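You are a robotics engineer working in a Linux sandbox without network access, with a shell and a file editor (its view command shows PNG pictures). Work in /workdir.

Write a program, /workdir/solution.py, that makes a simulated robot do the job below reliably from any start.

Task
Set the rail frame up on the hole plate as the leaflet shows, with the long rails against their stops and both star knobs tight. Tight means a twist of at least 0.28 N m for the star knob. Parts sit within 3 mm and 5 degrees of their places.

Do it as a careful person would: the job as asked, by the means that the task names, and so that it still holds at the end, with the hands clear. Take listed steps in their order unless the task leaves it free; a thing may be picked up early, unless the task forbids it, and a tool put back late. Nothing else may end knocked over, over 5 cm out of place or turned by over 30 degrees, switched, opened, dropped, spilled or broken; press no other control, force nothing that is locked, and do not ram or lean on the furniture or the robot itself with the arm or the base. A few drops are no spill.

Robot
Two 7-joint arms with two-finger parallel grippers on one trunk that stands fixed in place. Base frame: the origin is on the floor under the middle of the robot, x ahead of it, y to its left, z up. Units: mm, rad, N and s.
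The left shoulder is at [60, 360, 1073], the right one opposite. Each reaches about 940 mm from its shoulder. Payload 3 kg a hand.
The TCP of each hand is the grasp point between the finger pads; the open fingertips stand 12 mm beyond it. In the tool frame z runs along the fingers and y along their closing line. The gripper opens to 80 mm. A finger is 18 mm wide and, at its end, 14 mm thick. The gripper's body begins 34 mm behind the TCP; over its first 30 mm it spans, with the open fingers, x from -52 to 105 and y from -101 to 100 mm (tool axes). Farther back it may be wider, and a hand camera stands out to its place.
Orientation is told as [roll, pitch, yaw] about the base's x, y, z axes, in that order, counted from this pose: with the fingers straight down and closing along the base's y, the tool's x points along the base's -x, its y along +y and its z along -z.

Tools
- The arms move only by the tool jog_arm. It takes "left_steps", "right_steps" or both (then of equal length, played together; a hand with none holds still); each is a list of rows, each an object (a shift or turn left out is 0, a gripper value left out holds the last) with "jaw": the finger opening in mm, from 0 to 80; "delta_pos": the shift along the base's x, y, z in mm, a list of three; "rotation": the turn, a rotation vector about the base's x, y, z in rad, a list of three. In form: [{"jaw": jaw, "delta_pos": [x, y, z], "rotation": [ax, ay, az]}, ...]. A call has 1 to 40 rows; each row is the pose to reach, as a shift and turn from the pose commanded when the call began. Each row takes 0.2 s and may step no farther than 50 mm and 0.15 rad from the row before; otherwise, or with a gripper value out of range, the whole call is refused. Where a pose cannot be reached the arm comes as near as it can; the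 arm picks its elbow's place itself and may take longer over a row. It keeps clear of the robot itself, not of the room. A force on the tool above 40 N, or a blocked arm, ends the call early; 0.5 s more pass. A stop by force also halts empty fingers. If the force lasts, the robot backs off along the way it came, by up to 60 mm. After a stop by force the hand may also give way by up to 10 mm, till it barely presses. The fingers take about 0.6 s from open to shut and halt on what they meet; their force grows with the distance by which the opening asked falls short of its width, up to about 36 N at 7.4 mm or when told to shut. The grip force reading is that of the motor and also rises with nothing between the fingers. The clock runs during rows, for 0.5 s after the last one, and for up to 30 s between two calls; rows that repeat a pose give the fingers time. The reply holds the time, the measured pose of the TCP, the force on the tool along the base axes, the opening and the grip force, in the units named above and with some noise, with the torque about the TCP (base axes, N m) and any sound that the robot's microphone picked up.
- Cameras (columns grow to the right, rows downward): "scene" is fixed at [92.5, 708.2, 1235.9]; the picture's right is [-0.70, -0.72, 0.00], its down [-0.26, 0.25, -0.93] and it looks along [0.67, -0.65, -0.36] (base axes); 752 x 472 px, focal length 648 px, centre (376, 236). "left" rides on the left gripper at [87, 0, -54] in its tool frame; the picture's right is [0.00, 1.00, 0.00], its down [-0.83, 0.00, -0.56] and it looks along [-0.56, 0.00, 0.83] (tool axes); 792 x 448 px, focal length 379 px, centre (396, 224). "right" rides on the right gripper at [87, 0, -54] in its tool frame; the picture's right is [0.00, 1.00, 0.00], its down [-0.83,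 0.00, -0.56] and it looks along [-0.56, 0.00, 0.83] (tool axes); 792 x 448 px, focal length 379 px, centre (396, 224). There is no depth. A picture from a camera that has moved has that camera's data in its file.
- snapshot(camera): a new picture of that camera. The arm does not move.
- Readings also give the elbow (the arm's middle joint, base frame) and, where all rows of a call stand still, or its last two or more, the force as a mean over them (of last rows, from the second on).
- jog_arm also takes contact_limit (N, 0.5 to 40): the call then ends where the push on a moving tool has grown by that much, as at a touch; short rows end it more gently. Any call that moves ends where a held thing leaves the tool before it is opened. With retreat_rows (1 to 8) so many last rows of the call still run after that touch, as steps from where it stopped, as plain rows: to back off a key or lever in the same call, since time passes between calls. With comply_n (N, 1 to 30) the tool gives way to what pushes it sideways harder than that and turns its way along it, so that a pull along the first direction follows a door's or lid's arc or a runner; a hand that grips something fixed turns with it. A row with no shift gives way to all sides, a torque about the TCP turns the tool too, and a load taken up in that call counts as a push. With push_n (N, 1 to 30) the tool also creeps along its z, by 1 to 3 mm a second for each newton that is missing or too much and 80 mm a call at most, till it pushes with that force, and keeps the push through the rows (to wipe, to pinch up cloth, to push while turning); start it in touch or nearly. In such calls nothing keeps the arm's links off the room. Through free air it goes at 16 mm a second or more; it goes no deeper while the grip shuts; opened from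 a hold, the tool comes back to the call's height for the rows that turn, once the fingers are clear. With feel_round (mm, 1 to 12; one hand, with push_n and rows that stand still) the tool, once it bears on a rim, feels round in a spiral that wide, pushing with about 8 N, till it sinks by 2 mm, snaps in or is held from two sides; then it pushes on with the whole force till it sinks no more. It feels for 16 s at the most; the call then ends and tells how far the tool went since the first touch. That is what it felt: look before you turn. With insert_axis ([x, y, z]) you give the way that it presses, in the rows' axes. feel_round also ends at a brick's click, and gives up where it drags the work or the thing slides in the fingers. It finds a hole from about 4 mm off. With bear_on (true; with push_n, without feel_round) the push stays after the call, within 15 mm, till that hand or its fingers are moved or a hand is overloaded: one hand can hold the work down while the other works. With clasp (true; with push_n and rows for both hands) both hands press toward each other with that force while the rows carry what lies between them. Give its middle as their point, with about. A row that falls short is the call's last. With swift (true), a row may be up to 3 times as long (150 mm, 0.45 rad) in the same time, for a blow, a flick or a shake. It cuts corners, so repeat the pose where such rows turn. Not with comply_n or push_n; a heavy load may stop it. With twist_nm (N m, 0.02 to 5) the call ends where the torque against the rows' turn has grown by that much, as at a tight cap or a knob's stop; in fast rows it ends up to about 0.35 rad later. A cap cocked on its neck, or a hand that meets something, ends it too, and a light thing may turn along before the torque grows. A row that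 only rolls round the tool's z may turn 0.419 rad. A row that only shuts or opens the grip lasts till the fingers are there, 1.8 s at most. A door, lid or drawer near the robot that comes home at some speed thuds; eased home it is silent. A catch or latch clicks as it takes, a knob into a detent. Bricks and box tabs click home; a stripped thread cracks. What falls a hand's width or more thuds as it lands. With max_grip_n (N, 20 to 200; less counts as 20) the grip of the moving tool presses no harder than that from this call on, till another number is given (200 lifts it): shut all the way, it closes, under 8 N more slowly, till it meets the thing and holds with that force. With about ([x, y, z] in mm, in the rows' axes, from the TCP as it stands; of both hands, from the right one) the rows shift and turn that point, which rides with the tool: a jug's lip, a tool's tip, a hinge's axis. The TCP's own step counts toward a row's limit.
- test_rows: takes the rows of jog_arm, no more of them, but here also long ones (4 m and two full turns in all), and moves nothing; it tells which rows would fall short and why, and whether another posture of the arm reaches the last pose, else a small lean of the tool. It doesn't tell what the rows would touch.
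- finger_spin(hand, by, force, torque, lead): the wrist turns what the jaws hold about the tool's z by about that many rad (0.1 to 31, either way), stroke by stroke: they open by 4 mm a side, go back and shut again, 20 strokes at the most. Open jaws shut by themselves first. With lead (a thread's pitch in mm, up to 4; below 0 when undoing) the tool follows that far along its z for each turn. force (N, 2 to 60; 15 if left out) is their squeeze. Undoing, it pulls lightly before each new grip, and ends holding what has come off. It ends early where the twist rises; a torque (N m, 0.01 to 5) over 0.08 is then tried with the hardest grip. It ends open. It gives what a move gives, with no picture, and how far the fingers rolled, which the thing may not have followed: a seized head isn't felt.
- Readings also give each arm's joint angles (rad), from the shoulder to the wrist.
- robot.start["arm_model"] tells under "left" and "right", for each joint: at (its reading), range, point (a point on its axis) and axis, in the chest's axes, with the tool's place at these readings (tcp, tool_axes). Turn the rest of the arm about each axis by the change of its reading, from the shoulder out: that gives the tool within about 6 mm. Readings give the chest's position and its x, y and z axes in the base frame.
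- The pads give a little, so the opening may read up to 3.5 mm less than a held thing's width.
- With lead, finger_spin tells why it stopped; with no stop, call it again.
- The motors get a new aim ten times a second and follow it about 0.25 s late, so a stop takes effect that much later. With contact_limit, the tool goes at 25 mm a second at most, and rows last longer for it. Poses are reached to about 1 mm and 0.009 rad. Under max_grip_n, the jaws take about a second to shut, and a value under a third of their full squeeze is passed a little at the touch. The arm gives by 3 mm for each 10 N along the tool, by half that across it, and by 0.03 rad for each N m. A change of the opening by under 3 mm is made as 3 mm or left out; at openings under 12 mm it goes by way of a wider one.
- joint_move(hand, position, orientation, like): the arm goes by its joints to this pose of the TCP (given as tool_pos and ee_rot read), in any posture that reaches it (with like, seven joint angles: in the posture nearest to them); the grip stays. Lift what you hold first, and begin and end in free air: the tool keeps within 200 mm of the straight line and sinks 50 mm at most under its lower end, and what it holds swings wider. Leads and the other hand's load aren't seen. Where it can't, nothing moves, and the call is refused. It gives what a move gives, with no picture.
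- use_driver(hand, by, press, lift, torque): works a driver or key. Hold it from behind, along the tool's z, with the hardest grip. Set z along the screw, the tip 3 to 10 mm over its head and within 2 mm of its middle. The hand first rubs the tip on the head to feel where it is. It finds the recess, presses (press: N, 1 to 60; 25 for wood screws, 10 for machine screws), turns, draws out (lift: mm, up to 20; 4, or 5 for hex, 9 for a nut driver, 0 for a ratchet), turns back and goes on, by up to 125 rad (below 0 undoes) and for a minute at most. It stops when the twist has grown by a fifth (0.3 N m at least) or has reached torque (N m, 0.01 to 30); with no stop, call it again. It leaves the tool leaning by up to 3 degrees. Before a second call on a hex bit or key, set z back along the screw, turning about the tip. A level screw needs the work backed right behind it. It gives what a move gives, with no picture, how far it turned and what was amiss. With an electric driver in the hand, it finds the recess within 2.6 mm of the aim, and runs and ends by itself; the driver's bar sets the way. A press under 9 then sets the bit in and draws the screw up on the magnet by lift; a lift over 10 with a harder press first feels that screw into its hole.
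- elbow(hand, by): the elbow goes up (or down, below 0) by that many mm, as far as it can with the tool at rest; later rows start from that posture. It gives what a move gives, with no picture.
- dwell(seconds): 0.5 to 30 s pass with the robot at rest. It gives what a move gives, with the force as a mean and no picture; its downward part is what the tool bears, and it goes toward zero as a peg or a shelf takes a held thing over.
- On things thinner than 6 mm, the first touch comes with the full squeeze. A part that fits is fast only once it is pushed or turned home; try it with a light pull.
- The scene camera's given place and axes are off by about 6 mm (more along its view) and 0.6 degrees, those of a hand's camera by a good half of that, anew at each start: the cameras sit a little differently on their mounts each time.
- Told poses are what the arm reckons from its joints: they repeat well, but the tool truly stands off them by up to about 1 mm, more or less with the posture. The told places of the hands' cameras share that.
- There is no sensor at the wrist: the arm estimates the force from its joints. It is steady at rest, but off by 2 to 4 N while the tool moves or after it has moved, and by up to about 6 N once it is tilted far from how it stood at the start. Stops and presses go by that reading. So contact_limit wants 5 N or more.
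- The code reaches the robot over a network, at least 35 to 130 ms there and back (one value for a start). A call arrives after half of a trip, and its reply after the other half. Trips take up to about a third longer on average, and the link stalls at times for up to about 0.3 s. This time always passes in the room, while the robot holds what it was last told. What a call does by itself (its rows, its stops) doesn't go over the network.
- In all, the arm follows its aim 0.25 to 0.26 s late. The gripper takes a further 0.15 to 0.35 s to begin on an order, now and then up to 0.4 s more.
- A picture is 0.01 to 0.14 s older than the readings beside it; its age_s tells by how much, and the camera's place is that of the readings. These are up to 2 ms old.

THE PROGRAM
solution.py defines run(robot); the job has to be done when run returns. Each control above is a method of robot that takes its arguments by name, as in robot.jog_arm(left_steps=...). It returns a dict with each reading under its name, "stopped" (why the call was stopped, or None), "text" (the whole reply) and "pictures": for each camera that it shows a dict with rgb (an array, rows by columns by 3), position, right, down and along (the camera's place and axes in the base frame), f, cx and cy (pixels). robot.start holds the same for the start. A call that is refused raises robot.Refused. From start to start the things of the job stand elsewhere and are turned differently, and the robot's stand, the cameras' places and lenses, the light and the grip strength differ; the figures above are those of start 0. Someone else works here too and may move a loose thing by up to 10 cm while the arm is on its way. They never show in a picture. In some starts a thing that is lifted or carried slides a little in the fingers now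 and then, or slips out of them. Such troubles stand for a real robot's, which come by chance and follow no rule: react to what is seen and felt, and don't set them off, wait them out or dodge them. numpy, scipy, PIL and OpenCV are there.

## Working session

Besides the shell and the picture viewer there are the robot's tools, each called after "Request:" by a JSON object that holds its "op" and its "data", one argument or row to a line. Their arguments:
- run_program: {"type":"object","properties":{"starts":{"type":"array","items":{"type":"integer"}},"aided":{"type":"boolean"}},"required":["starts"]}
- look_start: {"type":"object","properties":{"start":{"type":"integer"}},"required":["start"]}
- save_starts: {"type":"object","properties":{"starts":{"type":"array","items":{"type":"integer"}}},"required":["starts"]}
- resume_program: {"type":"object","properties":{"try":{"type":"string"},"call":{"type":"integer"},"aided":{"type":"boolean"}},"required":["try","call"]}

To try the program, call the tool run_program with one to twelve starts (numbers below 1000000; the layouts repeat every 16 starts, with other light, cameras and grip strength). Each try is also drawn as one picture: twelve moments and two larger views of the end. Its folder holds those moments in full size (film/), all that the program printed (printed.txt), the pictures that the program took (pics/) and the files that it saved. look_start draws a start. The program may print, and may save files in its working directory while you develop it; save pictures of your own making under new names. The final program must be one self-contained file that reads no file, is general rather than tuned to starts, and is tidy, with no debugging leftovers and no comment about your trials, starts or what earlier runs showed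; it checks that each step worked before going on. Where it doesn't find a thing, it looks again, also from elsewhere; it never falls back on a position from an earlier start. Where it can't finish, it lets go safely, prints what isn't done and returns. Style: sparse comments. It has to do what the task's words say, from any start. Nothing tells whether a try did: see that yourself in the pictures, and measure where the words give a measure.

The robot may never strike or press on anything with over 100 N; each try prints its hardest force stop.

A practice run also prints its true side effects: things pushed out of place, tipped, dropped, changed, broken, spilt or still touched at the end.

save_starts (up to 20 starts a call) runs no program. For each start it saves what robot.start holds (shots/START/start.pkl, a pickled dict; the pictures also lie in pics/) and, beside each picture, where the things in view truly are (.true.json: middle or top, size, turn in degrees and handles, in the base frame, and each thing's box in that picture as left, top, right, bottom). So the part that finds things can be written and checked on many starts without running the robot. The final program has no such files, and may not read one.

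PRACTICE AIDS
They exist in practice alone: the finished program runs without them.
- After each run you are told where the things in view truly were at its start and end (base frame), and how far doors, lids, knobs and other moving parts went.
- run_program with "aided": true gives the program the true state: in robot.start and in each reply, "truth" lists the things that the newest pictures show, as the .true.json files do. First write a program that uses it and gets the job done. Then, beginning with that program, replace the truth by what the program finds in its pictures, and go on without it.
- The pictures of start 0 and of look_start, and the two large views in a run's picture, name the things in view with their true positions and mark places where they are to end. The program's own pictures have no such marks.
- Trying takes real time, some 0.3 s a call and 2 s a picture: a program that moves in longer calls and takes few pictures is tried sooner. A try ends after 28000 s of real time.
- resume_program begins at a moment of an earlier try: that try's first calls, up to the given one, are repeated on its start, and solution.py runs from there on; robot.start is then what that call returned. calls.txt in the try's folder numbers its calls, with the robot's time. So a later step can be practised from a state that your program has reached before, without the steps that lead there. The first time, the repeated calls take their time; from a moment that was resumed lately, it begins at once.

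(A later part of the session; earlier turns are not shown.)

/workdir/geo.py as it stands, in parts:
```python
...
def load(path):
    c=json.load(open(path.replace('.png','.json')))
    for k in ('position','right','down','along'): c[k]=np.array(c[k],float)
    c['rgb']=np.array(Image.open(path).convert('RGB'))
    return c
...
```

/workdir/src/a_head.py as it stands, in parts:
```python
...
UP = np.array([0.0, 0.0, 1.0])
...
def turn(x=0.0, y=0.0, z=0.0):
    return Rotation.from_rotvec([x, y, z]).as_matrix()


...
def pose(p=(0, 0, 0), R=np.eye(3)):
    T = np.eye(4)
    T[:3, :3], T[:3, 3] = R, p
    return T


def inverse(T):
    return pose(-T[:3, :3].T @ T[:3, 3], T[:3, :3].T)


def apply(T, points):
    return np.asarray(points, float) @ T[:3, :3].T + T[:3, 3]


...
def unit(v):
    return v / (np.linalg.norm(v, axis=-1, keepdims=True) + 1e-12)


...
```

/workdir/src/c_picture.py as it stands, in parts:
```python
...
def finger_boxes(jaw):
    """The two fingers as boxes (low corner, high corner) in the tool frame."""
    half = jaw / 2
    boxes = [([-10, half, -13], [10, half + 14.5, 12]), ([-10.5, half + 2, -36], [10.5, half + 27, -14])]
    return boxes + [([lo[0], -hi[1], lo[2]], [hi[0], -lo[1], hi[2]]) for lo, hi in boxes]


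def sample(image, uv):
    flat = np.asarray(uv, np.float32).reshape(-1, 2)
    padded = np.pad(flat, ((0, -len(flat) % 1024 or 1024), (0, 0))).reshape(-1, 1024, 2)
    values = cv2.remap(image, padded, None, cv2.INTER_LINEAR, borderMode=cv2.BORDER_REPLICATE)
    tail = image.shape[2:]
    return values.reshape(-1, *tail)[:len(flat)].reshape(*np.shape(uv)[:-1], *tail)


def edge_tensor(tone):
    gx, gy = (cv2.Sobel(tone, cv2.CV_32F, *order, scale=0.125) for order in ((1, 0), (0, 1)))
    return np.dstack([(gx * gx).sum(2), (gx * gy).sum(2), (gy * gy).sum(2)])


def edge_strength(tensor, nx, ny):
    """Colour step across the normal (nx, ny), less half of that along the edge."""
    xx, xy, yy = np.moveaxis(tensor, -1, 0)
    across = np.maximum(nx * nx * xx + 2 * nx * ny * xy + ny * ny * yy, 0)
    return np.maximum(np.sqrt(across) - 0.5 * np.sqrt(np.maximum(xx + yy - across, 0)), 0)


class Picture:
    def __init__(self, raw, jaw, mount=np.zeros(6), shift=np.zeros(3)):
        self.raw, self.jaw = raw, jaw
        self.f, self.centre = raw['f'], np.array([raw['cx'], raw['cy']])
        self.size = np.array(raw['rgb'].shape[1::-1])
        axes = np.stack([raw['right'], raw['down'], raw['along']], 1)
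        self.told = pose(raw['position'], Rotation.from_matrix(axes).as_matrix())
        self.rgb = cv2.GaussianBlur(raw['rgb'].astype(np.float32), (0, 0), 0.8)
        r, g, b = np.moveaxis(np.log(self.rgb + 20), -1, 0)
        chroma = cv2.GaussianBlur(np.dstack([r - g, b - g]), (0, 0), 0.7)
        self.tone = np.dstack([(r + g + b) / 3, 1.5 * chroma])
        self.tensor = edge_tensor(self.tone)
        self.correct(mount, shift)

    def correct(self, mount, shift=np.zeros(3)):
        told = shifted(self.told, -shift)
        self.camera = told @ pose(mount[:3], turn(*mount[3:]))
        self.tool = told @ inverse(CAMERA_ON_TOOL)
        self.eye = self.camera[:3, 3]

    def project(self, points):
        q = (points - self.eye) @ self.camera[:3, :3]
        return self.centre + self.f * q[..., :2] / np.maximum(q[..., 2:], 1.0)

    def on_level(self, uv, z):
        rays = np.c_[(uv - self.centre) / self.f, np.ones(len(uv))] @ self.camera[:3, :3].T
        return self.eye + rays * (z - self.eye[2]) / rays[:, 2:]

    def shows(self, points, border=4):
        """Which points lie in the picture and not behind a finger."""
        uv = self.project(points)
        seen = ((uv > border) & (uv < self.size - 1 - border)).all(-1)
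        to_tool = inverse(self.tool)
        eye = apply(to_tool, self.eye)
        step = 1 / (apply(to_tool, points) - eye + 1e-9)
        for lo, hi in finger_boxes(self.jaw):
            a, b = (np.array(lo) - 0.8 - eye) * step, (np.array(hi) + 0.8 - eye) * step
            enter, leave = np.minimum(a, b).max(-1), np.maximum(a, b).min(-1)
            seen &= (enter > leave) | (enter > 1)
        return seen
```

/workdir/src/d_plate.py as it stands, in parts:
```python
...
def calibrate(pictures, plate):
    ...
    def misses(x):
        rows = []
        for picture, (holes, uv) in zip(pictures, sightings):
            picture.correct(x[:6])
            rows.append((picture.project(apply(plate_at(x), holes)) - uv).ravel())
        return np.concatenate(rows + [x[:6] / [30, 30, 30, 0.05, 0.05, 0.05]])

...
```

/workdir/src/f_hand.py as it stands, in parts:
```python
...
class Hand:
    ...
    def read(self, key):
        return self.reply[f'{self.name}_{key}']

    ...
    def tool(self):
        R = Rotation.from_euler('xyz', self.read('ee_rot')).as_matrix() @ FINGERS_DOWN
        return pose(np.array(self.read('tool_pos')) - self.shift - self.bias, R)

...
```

View /workdir/tmp/s.png

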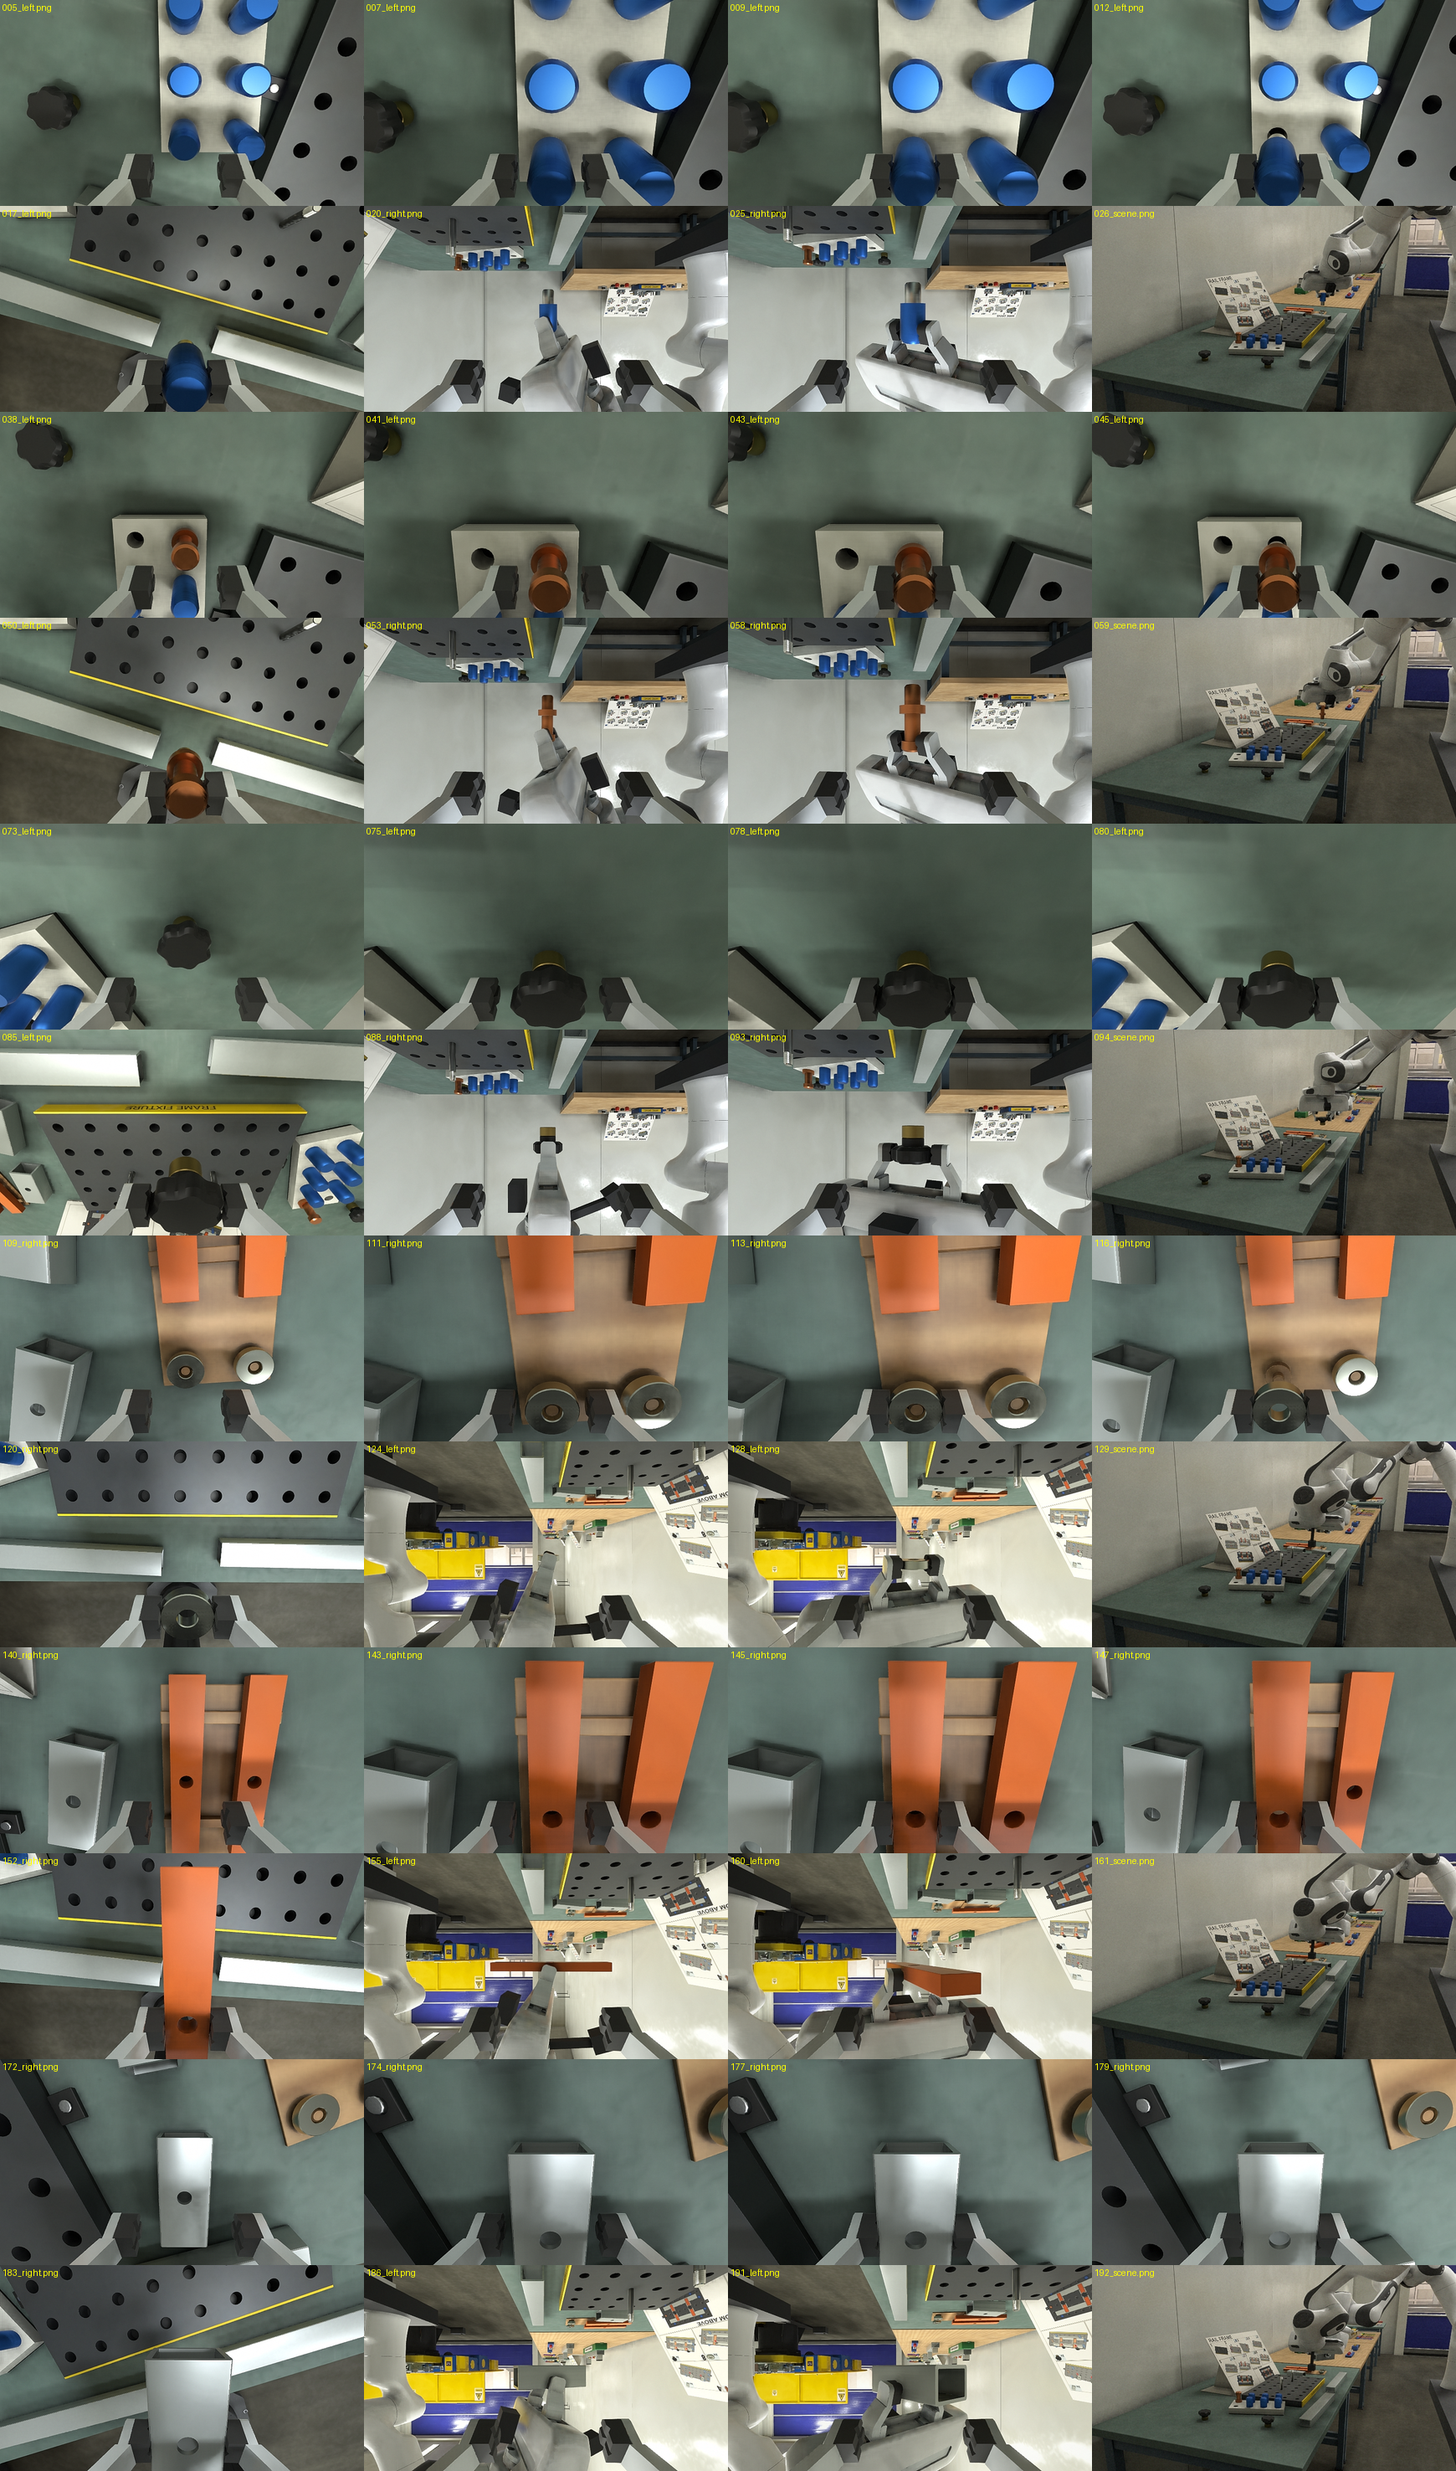

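```bash
cd /workdir && cat > src/b_shapes.py <<'EOF'
# ---------------------------------------------------------------- shapes

def circle(radius, z=0.0, count=56):
    a = np.linspace(0, 2 * np.pi, count, endpoint=False)
    return np.c_[radius * np.cos(a), radius * np.sin(a), np.full(count, float(z))]


def line(a, b, spacing=3.0):
    count = max(2, int(np.linalg.norm(np.subtract(b, a)) / spacing))
    points = np.linspace(a, b, count + 2)[1:-1]
    return np.c_[points, np.tile(unit(np.subtract(b, a, dtype=float)), (count, 1))]


def loop(points):
    return np.c_[points, unit(np.roll(points, -1, 0) - np.roll(points, 1, 0))]


class Shape:
    """A part's edges, as rows of a point and a direction, and the solid that may hide them."""
    MARCH = np.cumsum(np.linspace(0.9, 4.0, 22))

    def hides(self, points, eye):
        along = points[:, None] + unit(eye - points)[:, None] * self.MARCH[:, None]
        return (self.depth(along) > 0.12).any(1)

    def outline(self, eye):
        rows = np.vstack([self.edges, *self.flanks(eye)])
        return rows[~self.hides(rows[:, :3], eye)]

    def flanks(self, eye):
        return []


class Turned(Shape):
    def __init__(self, name, profile, rims, hole=0.0, lobes=0):
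        self.name, self.lobes = name, lobes
        self.z, self.r = np.array(profile, float).T
        self.height, self.width = self.z[-1], 2 * self.r.max()
        self.length = self.width
        self.period = 2 * np.pi / lobes if lobes else 0.0
        loops = [loop(self.rim(*profile[i])) for i in rims]
        loops += [loop(circle(hole / 2, self.height, 28))] if hole else []
        self.edges = np.vstack(loops)

    def rim(self, z, radius):
        points = circle(radius, z, 84 if self.lobes else 56)
        if self.lobes and radius > 15:
            wave = np.abs(np.sin(self.lobes / 2 * np.arctan2(points[:, 1], points[:, 0])))
            points[:, :2] *= 1 - LOBE_DEPTH / radius * wave[:, None] ** 2
        return points

    def depth(self, points):
        z = points[..., 2]
        radius = np.interp(z, self.z, self.r)
        radius = radius - LOBE_DEPTH * (radius > 15) * bool(self.lobes)
        return np.minimum(radius - np.hypot(points[..., 0], points[..., 1]), np.minimum(z, self.height - z))

    def flanks(self, eye):
        lines = []
        for z0, z1, r0, r1 in zip(self.z, self.z[1:], self.r, self.r[1:]):
            if r0 == r1 < np.hypot(*eye[:2]) and z1 - z0 > 5 and not (self.lobes and r0 > 15):
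                for side in (-1, 1):
                    a = np.arctan2(eye[1], eye[0]) + side * np.arccos(r0 / np.hypot(*eye[:2]))
                    lines.append(line(*([r0 * np.cos(a), r0 * np.sin(a), z] for z in (z0, z1))))
        return lines


class Block(Shape):
    def __init__(self, name, length, width, height, hole=0.0):
        self.name, self.length, self.width, self.height = name, length, width, height
        self.period = np.pi
        corners = np.array([[1, 1], [-1, 1], [-1, -1], [1, -1]]) * [length / 2, width / 2]
        lines = [loop(circle(hole / 2, height, 28))] if hole else []
        for a, b in zip(corners, np.roll(corners, 1, 0)):
            spacing = max(2.0, np.linalg.norm(a - b) / 50)
            lines += [line([*a, height], [*b, height], spacing), line([*a, 0], [*b, 0], 2 * spacing),
                      line([*a, 0], [*a, height], 5.0)]
        self.edges = np.vstack(lines)

    def depth(self, points):
        half = np.array([self.length, self.width, self.height]) / 2
        return (half - np.abs(points - half * UP)).min(-1)


LOBE_DEPTH = 3.0
PIN = Turned('stop pin', [(0, 7.85), (20, 7.85), (20, 12.5), (54, 12.5), (58, 10)], rims=(2, 3, 4))
POST = Turned('earth post', [(0, 7.85), (20, 7.85), (20, 13), (28, 13), (28, 8), (55, 8), (55, 11), (64, 11)],
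              rims=(2, 3, 6, 7))
WASHER = Turned('washer', [(0, 15), (8, 15)], rims=(0, 1), hole=11.0)
KNOB = Turned('star knob', [(0, 11), (20, 11), (20, 19), (22, 21), (33, 21), (35, 19)], rims=(0, 3, 4), lobes=7)
STUD = Turned('stud', [(0, 5), (62.5, 5), (63.5, 4)], rims=(1, 2))
SHORT_RAIL = Block('short rail', 93, 40, 30, hole=11)
LONG_RAIL = Block('long rail', 324, 40, 30)
BAR = Block('clamp bar', 160, 25, 12, hole=11)


EOF
cat > src/e_fit.py <<'EOF'
# ---------------------------------------------------------------- finding parts

def resting(shape):
    """How far a part that stands on something may be from a guess: shifts and turns."""
    return np.array([20, 20, 0.01, 1e-4, 1e-4, 0.3 if shape.period else 1e-4])


def seen_edges(picture, shape, T, covers=()):
    """The visible edge points of a part, their normals in the picture and the pixels to a mm."""
    rows = shape.outline(apply(inverse(T), picture.eye))
    points, along = apply(T, rows[:, :3]), rows[:, 3:] @ T[:3, :3].T
    keep = picture.shows(points)
    for cover in covers:
        back = inverse(cover.pose)
        keep &= ~cover.shape.hides(apply(back, points), apply(back, picture.eye))
    points, along = points[keep], along[keep]
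    step = picture.project(points + along) - picture.project(points)
    scale = picture.f / ((points - picture.eye) @ picture.camera[:3, 2])
    keep = np.linalg.norm(step, axis=1) > 0.2 * scale
    return points[keep], (unit(step) @ [[0, 1], [-1, 0]])[keep], scale[keep]


def nearest_edges(picture, points, normals, reach):
    """For each point, the offset in pixels to the likeliest edge within reach, and its clearness."""
    shares = np.linspace(-1, 1, 41)
    uv = picture.project(points)[:, None] + normals[:, None] * (reach[:, None] * shares)[..., None]
    strength = edge_strength(sample(picture.tensor, uv), normals[:, :1], normals[:, 1:])
    middle = strength[:, 1:-1]
    peak = (middle >= strength[:, :-2]) & (middle > strength[:, 2:])
    merit = peak * picture.clearness(middle) * np.sqrt(middle) * np.exp(-1.2 * shares[1:-1] ** 2)
    best, rows = merit.argmax(1), np.arange(len(points))
    offset = shares[best + 1] * reach
    for _ in range(2):
        fan = offset[:, None] + np.linspace(-1.5, 1.5, 7)
        uv = picture.project(points)[:, None] + normals[:, None] * fan[..., None]
        mass = edge_strength(sample(picture.tensor, uv), normals[:, :1], normals[:, 1:]) ** 3 + 1e-15
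        offset = (fan * mass).sum(1) / mass.sum(1)
    return offset, picture.clearness(middle[rows, best]) * (merit.max(1) > 0)


def fit(pictures, shape, guess, spread, frame=None, reach=4.0, covers=()):
    """Fits a part's outline; returns its pose and the share of the outline that is borne out.

    `spread` says how freely it may shift along and turn about the axes of `frame`.
    """
    frame = pose(guess[:3, 3]) if frame is None else frame
    x, T, score = np.zeros(6), guess, 0.0
    for span in np.geomspace(reach, 0.8, 6):
        slopes, offsets, weights, widths = [], [], [], []
        for picture in pictures:
            points, normals, scale = seen_edges(picture, shape, T, covers)
            if len(points) < 8:
                continue
            width = np.maximum(span * scale, 2.5)
            offset, clear = nearest_edges(picture, points, normals, width)
            uv = picture.project(points)
            push = np.stack([((picture.project(points + 0.1 * axis) - uv) * normals).sum(1) * 10
                             for axis in frame[:3, :3].T], 1)
            slopes.append(np.c_[push, np.cross(apply(inverse(frame), points), push)])
            offsets.append(offset), weights.append(clear), widths.append(width)
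        if not slopes:
            return T, 0.0
        slope, offset, clear, width = map(np.concatenate, (slopes, offsets, weights, widths))
        step = np.zeros(6)
        for soft in (1.0, 0.5, 0.3, 0.25, 0.25):
            miss = offset - slope @ step
            weight = 0.3 * clear / (1 + (miss / (soft * width)) ** 2) ** 2
            normal = slope.T @ (slope * weight[:, None]) + np.diag(spread ** -2.0)
            step = np.linalg.solve(normal, slope.T @ (weight * offset) - x / spread ** 2)
        x = x + step
        T = frame @ pose(x[:3], turn(*x[3:])) @ inverse(frame) @ guess
        score = np.mean(clear * np.exp(-(miss / (0.5 * width)) ** 2))
    return T, score


def top_view(picture, level, cell):
    """Edge clearness in twelve directions on a level, as maps over x and y, and their corner."""
    corners = picture.on_level(np.array([[0, 0], [1, 0], [0, 1], [1, 1]]) * picture.size, level)[:, :2]
    low = np.maximum(corners.min(0), picture.eye[:2] - 420)
    high = np.minimum(corners.max(0), picture.eye[:2] + 420)
    grid = np.stack(np.meshgrid(*(np.arange(a, b, cell) for a, b in zip(low, high)), level, indexing='ij'), -1)[:, :, 0]
    uv = picture.project(grid)
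    by_x, by_y = np.gradient(uv, axis=0), np.gradient(uv, axis=1)
    tensor = sample(cv2.GaussianBlur(picture.tensor, (0, 0), 0.8), uv)
    inside = ((uv > 2) & (uv < picture.size - 3)).all(-1) & (sample(picture.unhidden, uv) > 0.5)
    maps = []
    for angle in np.arange(12) * np.pi / 12:
        along = unit(np.cos(angle) * by_x + np.sin(angle) * by_y).astype(np.float32)
        strength = edge_strength(tensor, along[..., 1], -along[..., 0])
        maps.append(np.where(inside, picture.clearness(0.5 * strength), 0.2).astype(np.float32))
    return np.array(maps), low


def sightings(picture, shape, base, count=12, yaws=None):
    """Poses at which the top of a part that stands at height `base` matches the picture best."""
    cell = 1.5 if shape.length > 50 else 1.0
    rows = shape.edges[shape.edges[:, 2] > shape.height - 2.5]
    rows = rows[::max(1, len(rows) // 70)]
    maps, low = top_view(picture, base + rows[0, 2], cell)
    pad = int(shape.length / 2 / cell) + 20
    nx, ny = maps.shape[1:]
    maps = np.pad(maps, ((0, 0), (pad, pad), (pad, pad)), constant_values=0.2)
    best, best_yaw = np.zeros((2, nx, ny), np.float32)
    if yaws is None:
        yaws = np.arange(0, shape.period + 1e-6, 3.0 * cell / shape.length)
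    for yaw in yaws:
        R = turn(z=yaw)
        places = np.rint(rows[:, :3] @ R.T / cell).astype(int) + pad
        bins = np.rint((np.arctan2(rows[:, 4], rows[:, 3]) + yaw) * 12 / np.pi).astype(int) % 12
        total = np.zeros((nx, ny), np.float32)
        for (i, j, _), k in zip(places, bins):
            total += maps[k, i:i + nx, j:j + ny]
        best_yaw[total > best] = yaw
        best = np.maximum(best, total)
    peaks = np.argwhere((best == cv2.dilate(best, np.ones((13, 13), np.uint8))) & (best > 0.3 * len(rows)))
    peaks = peaks[np.argsort(-best[tuple(peaks.T)])[:count]]
    return [pose([*(low + cell * at), base], turn(z=best_yaw[tuple(at)])) for at in peaks]


EOF
python - <<'EOF'
import re
s=open('/workdir/src/c_picture.py').read()
s=s.replace("""        self.tensor = edge_tensor(self.tone)
        self.correct(mount, shift)
""","""        self.tensor = edge_tensor(self.tone)
        self.grain = np.sqrt(np.median(self.tensor[..., 0] + self.tensor[..., 2]))
        self.correct(mount, shift)
        self.unhidden = np.ones(self.rgb.shape[:2], np.float32)
        for box in finger_boxes(jaw):
            corners = np.stack(np.meshgrid(*zip(*box)), -1).reshape(-1, 3)
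            hull = cv2.convexHull(np.rint(self.project(apply(self.tool, corners))).astype(np.int32))
            cv2.fillConvexPoly(self.unhidden, hull, 0.0)
        self.unhidden = cv2.erode(self.unhidden, np.ones((7, 7), np.uint8))
""")
i=s.index("    def shows(")
s=s[:i]+'''    def clearness(self, strength):
        return strength ** 2 / (strength ** 2 + (0.006 + self.grain) ** 2)

    def shows(self, points, border=4):
        """Which points lie in the picture and not behind a finger."""
        uv = self.project(points)
        seen = ((uv > border) & (uv < self.size - 1 - border)).all(-1)
        to_tool = inverse(self.tool)
        eye = apply(to_tool, self.eye)
        step = 1 / (apply(to_tool, points) - eye + 1e-9)
        for lo, hi in finger_boxes(self.jaw):
            a, b = (np.array(lo) - 0.8 - eye) * step, (np.array(hi) + 0.8 - eye) * step
            enter, leave = np.minimum(a, b).max(-1), np.maximum(a, b).min(-1)
            seen &= (enter > leave) | (enter > 1)
        return seen


'''
open('/workdir/src/c_picture.py','w').write(s)
s=open('/workdir/src/d_plate.py').read()
s=s.replace('sightings','views')
open('/workdir/src/d_plate.py','w').write(s)
EOF
cat > dev.py <<'EOF'
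import glob,json,sys,time,re
import numpy as np, cv2
from PIL import Image
import geo
for _f in sorted(glob.glob('/workdir/src/[a-w]_*.py')): exec(compile(open(_f).read(),_f,'exec'))
np.set_printoptions(precision=2,suppress=True,linewidth=160)
def cals(run):
    out={}
    for l in open(run+'/printed.txt'):
        m=re.match(r'CAL (\w+) (\[.*?\]) (\[.*?\]) (\S+) (\S+)',l)
        if m: out[m[1]]=(np.array(eval(m[2])),pose(eval(m[3]),turn(z=float(m[4]))))
    return out
def draw(pic,items,scale=2,gam=0.7):
    im=(255*(pic.raw['rgb']/255)**gam).astype(np.uint8)
    im=cv2.resize(im,None,fx=scale,fy=scale,interpolation=cv2.INTER_CUBIC)
    for shape,T,*rest in items:
        p,n,s=seen_edges(pic,shape,T)
        for u in (pic.project(p)+0.5)*scale-0.5:
            cv2.circle(im,(int(round(u[0]*16)),int(round(u[1]*16))),12,(255,0,255),-1,cv2.LINE_AA,4)
        if rest:
            u=pic.project(apply(T,[0,0,shape.height]))*scale
            cv2.putText(im,rest[0],(int(u[0])-20,int(u[1])),0,0.5,(255,255,0),1,cv2.LINE_AA)
    return im
def grid(ims,cols,out):
    h=max(i.shape[0] for i in ims);w=max(i.shape[1] for i in ims)
    M=np.zeros((h*((len(ims)+cols-1)//cols),w*cols,3),np.uint8)
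    for k,i in enumerate(ims): M[k//cols*h:k//cols*h+i.shape[0],k%cols*w:k%cols*w+i.shape[1]]=i
    Image.fromarray(M).save(out)
EOF
cat > t_det.py <<'EOF'
from dev import *
run='runs/008_start%s'%sys.argv[1]
c=cals(run);ims=[]
for h,kinds in (('left',[(PIN,-20),(POST,-20),(KNOB,-26),(LONG_RAIL,-26)]),('right',[(SHORT_RAIL,-26),(BAR,-16),(WASHER,-16),(LONG_RAIL,-26)])):
    for f in sorted(glob.glob(run+f'/pics/*{h}.png'))[-2:]:
        t=time.time();pic=Picture(geo.load(f),80,c[h][0]);items=[]
        print(f,pic.grain,time.time()-t)
        for shape,dz in kinds:
            t=time.time()
            S=sightings(pic,shape,c[h][1][2,3]+dz);t1=time.time()
            F=sorted([fit([pic],shape,T,resting(shape)) for T in S],key=lambda a:-a[1])
            print(shape.name,round(t1-t,2),round(time.time()-t1,2),[(T[:2,3].round().tolist(),round(float(s),2)) for T,s in F[:7] if s>0.35])
            items+=[(shape,T,'%s%.2f'%(shape.name[:2],s)) for T,s in F if s>0.55]
        ims.append(draw(pic,items,1.3))
grid(ims,2,'tmp/s.png')
EOF
python t_det.py 100
```

```text
runs/008_start100/pics/041_left.png 0.0056547853 0.052727699279785156
stop pin 0.07 0.1 [([762.0, 265.0], 0.54), ([807.0, 247.0], 0.53), ([780.0, 311.0], 0.51), ([853.0, 228.0], 0.5), ([900.0, 208.0], 0.5), ([872.0, 273.0], 0.44), ([827.0, 292.0], 0.43)]
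earth post 0.06 0.11 [([828.0, 294.0], 0.54), ([899.0, 210.0], 0.54), ([871.0, 276.0], 0.5), ([763.0, 267.0], 0.43), ([854.0, 229.0], 0.42), ([781.0, 311.0], 0.41), ([808.0, 248.0], 0.4)]
star knob 0.14 0.1 [([682.0, 342.0], 0.53), ([796.0, 402.0], 0.51), ([821.0, 300.0], 0.39), ([902.0, 202.0], 0.36), ([880.0, 275.0], 0.35)]
long rail 0.3 0.09 [([869.0, 590.0], 0.66), ([797.0, 591.0], 0.62), ([813.0, 590.0], 0.59), ([766.0, 591.0], 0.58), ([742.0, 591.0], 0.56), ([912.0, 261.0], 0.55), ([826.0, 590.0], 0.55)]
runs/008_start100/pics/044_left.png 0.006215673 0.03914141654968262
stop pin 0.07 0.1 [([761.0, 265.0], 0.51), ([780.0, 311.0], 0.48), ([789.0, 251.0], 0.37), ([749.0, 267.0], 0.35)]
earth post 0.06 0.12 [([760.0, 266.0], 0.38)]
star knob 0.13 0.09 [([681.0, 341.0], 0.68), ([791.0, 399.0], 0.46), ([767.0, 259.0], 0.39), ([767.0, 271.0], 0.35)]
long rail 0.32 0.1 [([591.0, 197.0], 0.67), ([596.0, 153.0], 0.54), ([594.0, 171.0], 0.53), ([586.0, 240.0], 0.5), ([671.0, 27.0], 0.47), ([562.0, 104.0], 0.39), ([557.0, 145.0], 0.39)]
runs/008_start100/pics/020_right.png 0.009936628 0.03752851486206055
short rail 0.13 0.11 [([701.0, -249.0], 0.88), ([843.0, -259.0], 0.75), ([966.0, -195.0], 0.63), ([963.0, -162.0], 0.44), ([948.0, -256.0], 0.4), ([811.0, -398.0], 0.4), ([866.0, -425.0], 0.37)]
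clamp bar 0.19 0.1 [([810.0, -469.0], 0.9), ([834.0, -420.0], 0.87), ([776.0, -452.0], 0.57), ([813.0, -438.0], 0.57), ([959.0, -152.0], 0.56), ([957.0, -164.0], 0.53), ([949.0, -218.0], 0.52)]
washer 0.09 0.08 [([715.0, -361.0], 0.72), ([691.0, -409.0], 0.64), ([834.0, -422.0], 0.45), ([810.0, -471.0], 0.36), ([784.0, -237.0], 0.35)]
long rail 0.3 0.09 [([805.0, -633.0], 0.62), ([780.0, -633.0], 0.58), ([818.0, -633.0], 0.57), ([950.0, -215.0], 0.56), ([966.0, -142.0], 0.54), ([737.0, -305.0], 0.43), ([810.0, -593.0], 0.41)]
runs/008_start100/pics/023_right.png 0.009442564 0.036980390548706055
short rail 0.13 0.11 [([700.0, -249.0], 0.8), ([611.0, -299.0], 0.62), ([611.0, -284.0], 0.53), ([611.0, -270.0], 0.49), ([612.0, -84.0], 0.48), ([612.0, -135.0], 0.47), ([682.0, -248.0], 0.47)]
clamp bar 0.2 0.1 [([806.0, -468.0], 0.69), ([643.0, -113.0], 0.62), ([643.0, -123.0], 0.6), ([643.0, -148.0], 0.59), ([643.0, -183.0], 0.54), ([643.0, -193.0], 0.53), ([643.0, -211.0], 0.5)]
washer 0.09 0.08 [([713.0, -361.0], 0.69), ([689.0, -410.0], 0.66), ([781.0, -426.0], 0.39), ([767.0, -233.0], 0.38), ([775.0, -236.0], 0.37), ([763.0, -417.0], 0.35)]
long rail 0.3 0.09 [([612.0, -183.0], 0.83), ([798.0, -251.0], 0.57), ([672.0, -106.0], 0.56), ([672.0, -67.0], 0.53), ([794.0, -211.0], 0.49), ([754.0, -250.0], 0.48), ([656.0, -106.0], 0.43)]
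```

View /workdir/tmp/s.png

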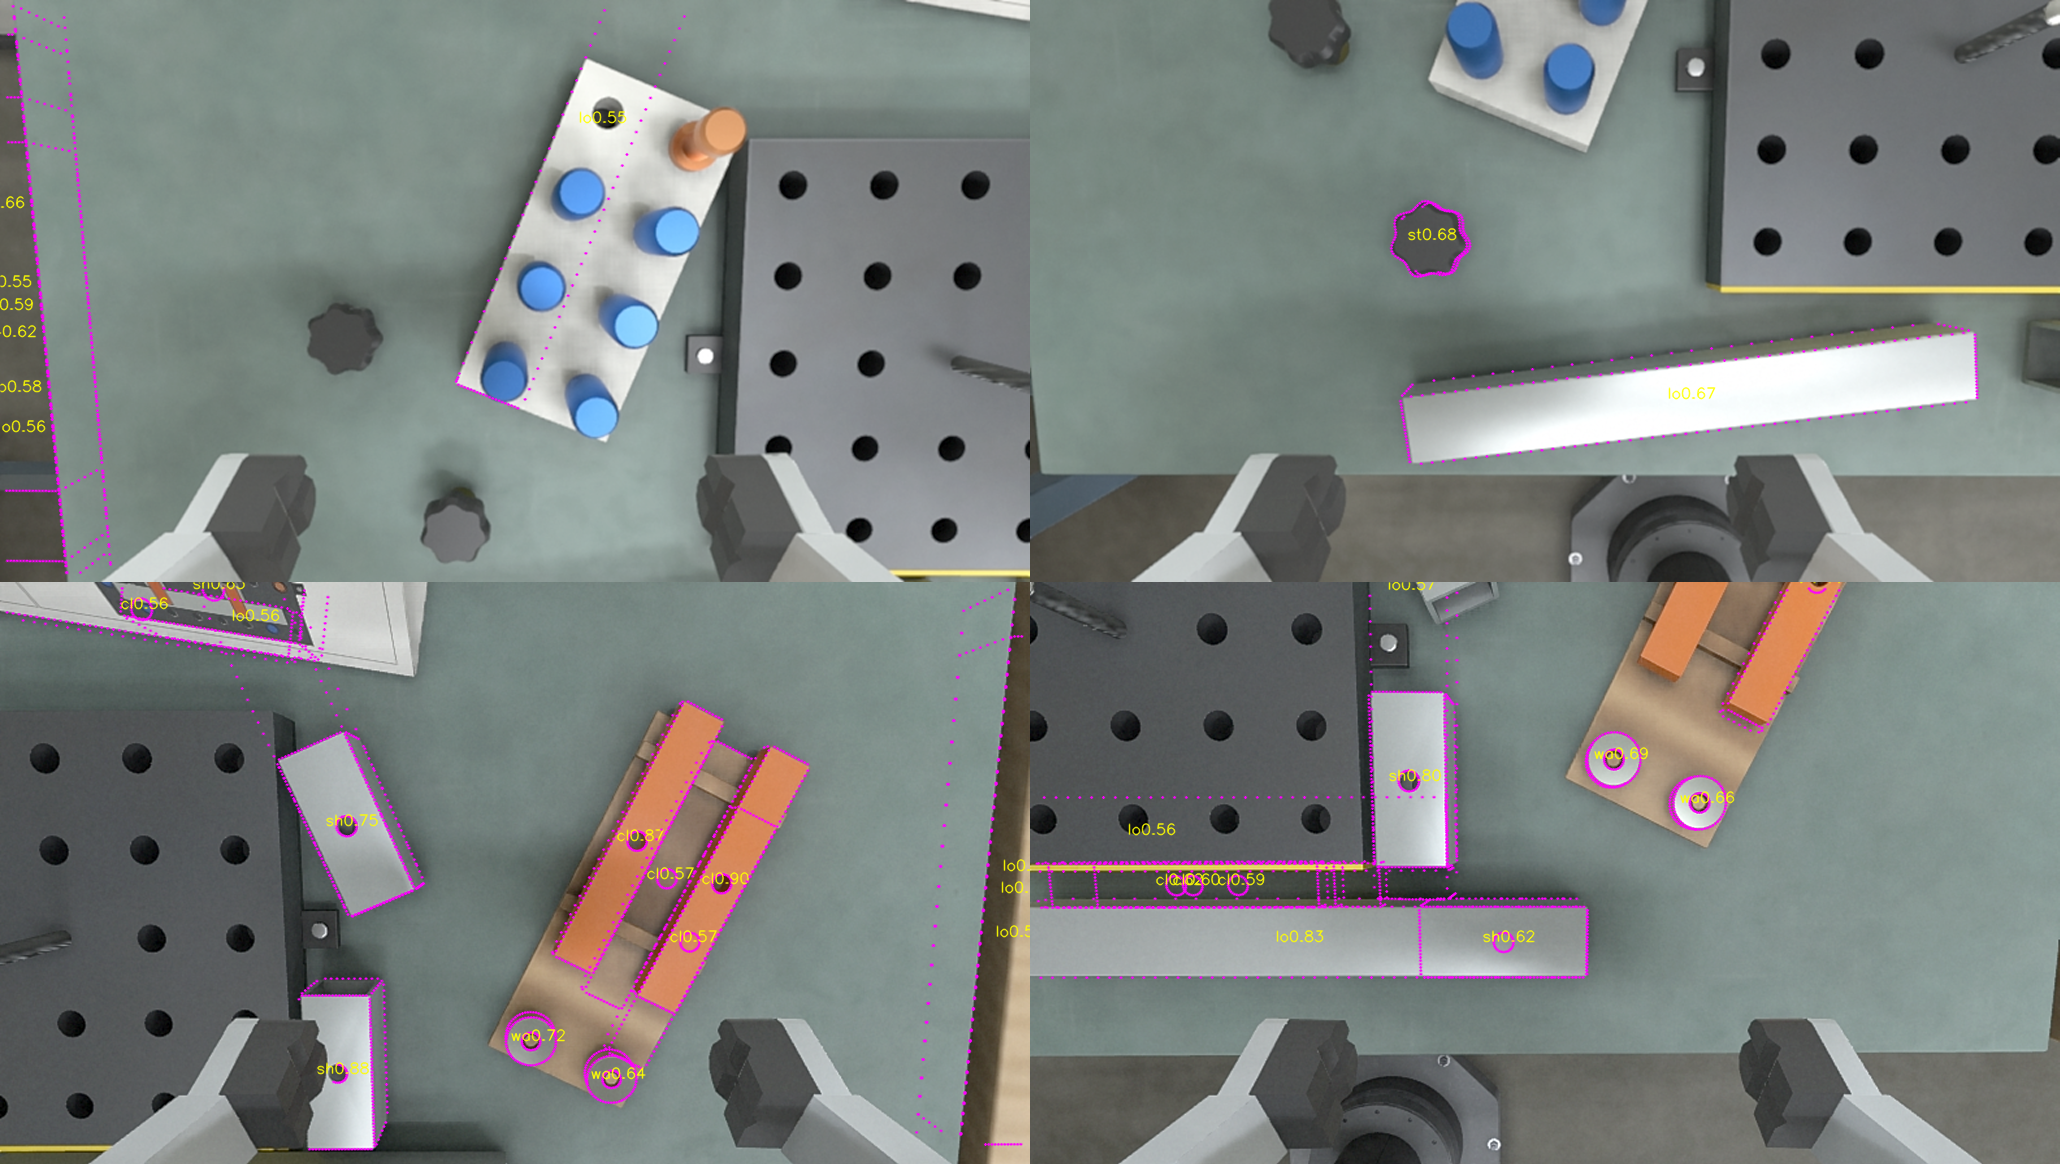

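```bash
cd /workdir && cat > t_shape.py <<'EOF'
from dev import *
M={'right':np.array([-3.61,.14,-1.4,-2.46e-3,6.39e-3,-2.39e-3]),'left':np.array([-1.71,.66,-1.06,-2.48e-3,-3.29e-3,.86e-3])}
def P(n,jaw):
    f=glob.glob('runs/007_start3/pics/%03d_*.png'%n)[0]
    return Picture(geo.load(f),jaw,M['left' if 'left' in f else 'right'])
def crop(pic,shape,T,half=110,scale=4,gam=0.5):
    im=draw(pic,[(shape,T)],scale,gam)
    u=(pic.project(apply(T,[0,0,shape.height*0.7]))*scale).astype(int)
    im=np.pad(im,((600,600),(600,600),(0,0)))
    return im[u[1]+600-half*scale:u[1]+600+half*scale,u[0]+600-half*scale:u[0]+600+half*scale]
if __name__=='__main__':
    ims=[]
    for ns,jaw,shape,base in (((5,7),38,PIN,747),((38,41),38,POST,747),((73,75),60,KNOB,741)):
        pics=[P(n,jaw) for n in ns]
        tcp=pics[1].tool[:3,3]
        best=max((fit(pics,shape,pose([tcp[0],tcp[1],base],turn(z=y)),np.array([20,20,2,1e-4,1e-4,0.3 if shape.period else 1e-4])) for y in np.arange(0,shape.period+1e-6,0.2)),key=lambda a:a[1])
        print(shape.name,best[0][:3,3],best[1])
        ims+=[crop(p,shape,best[0],90) for p in pics]
    grid(ims,3,'tmp/s.png')
EOF
python t_shape.py
```

```text
stop pin [715.42 269.02 744.01] 0.6748113379048616
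earth post [872.36 262.16 747.18] 0.4490812990415463
star knob [705.34 393.1  737.44] 0.48165879765801733
```

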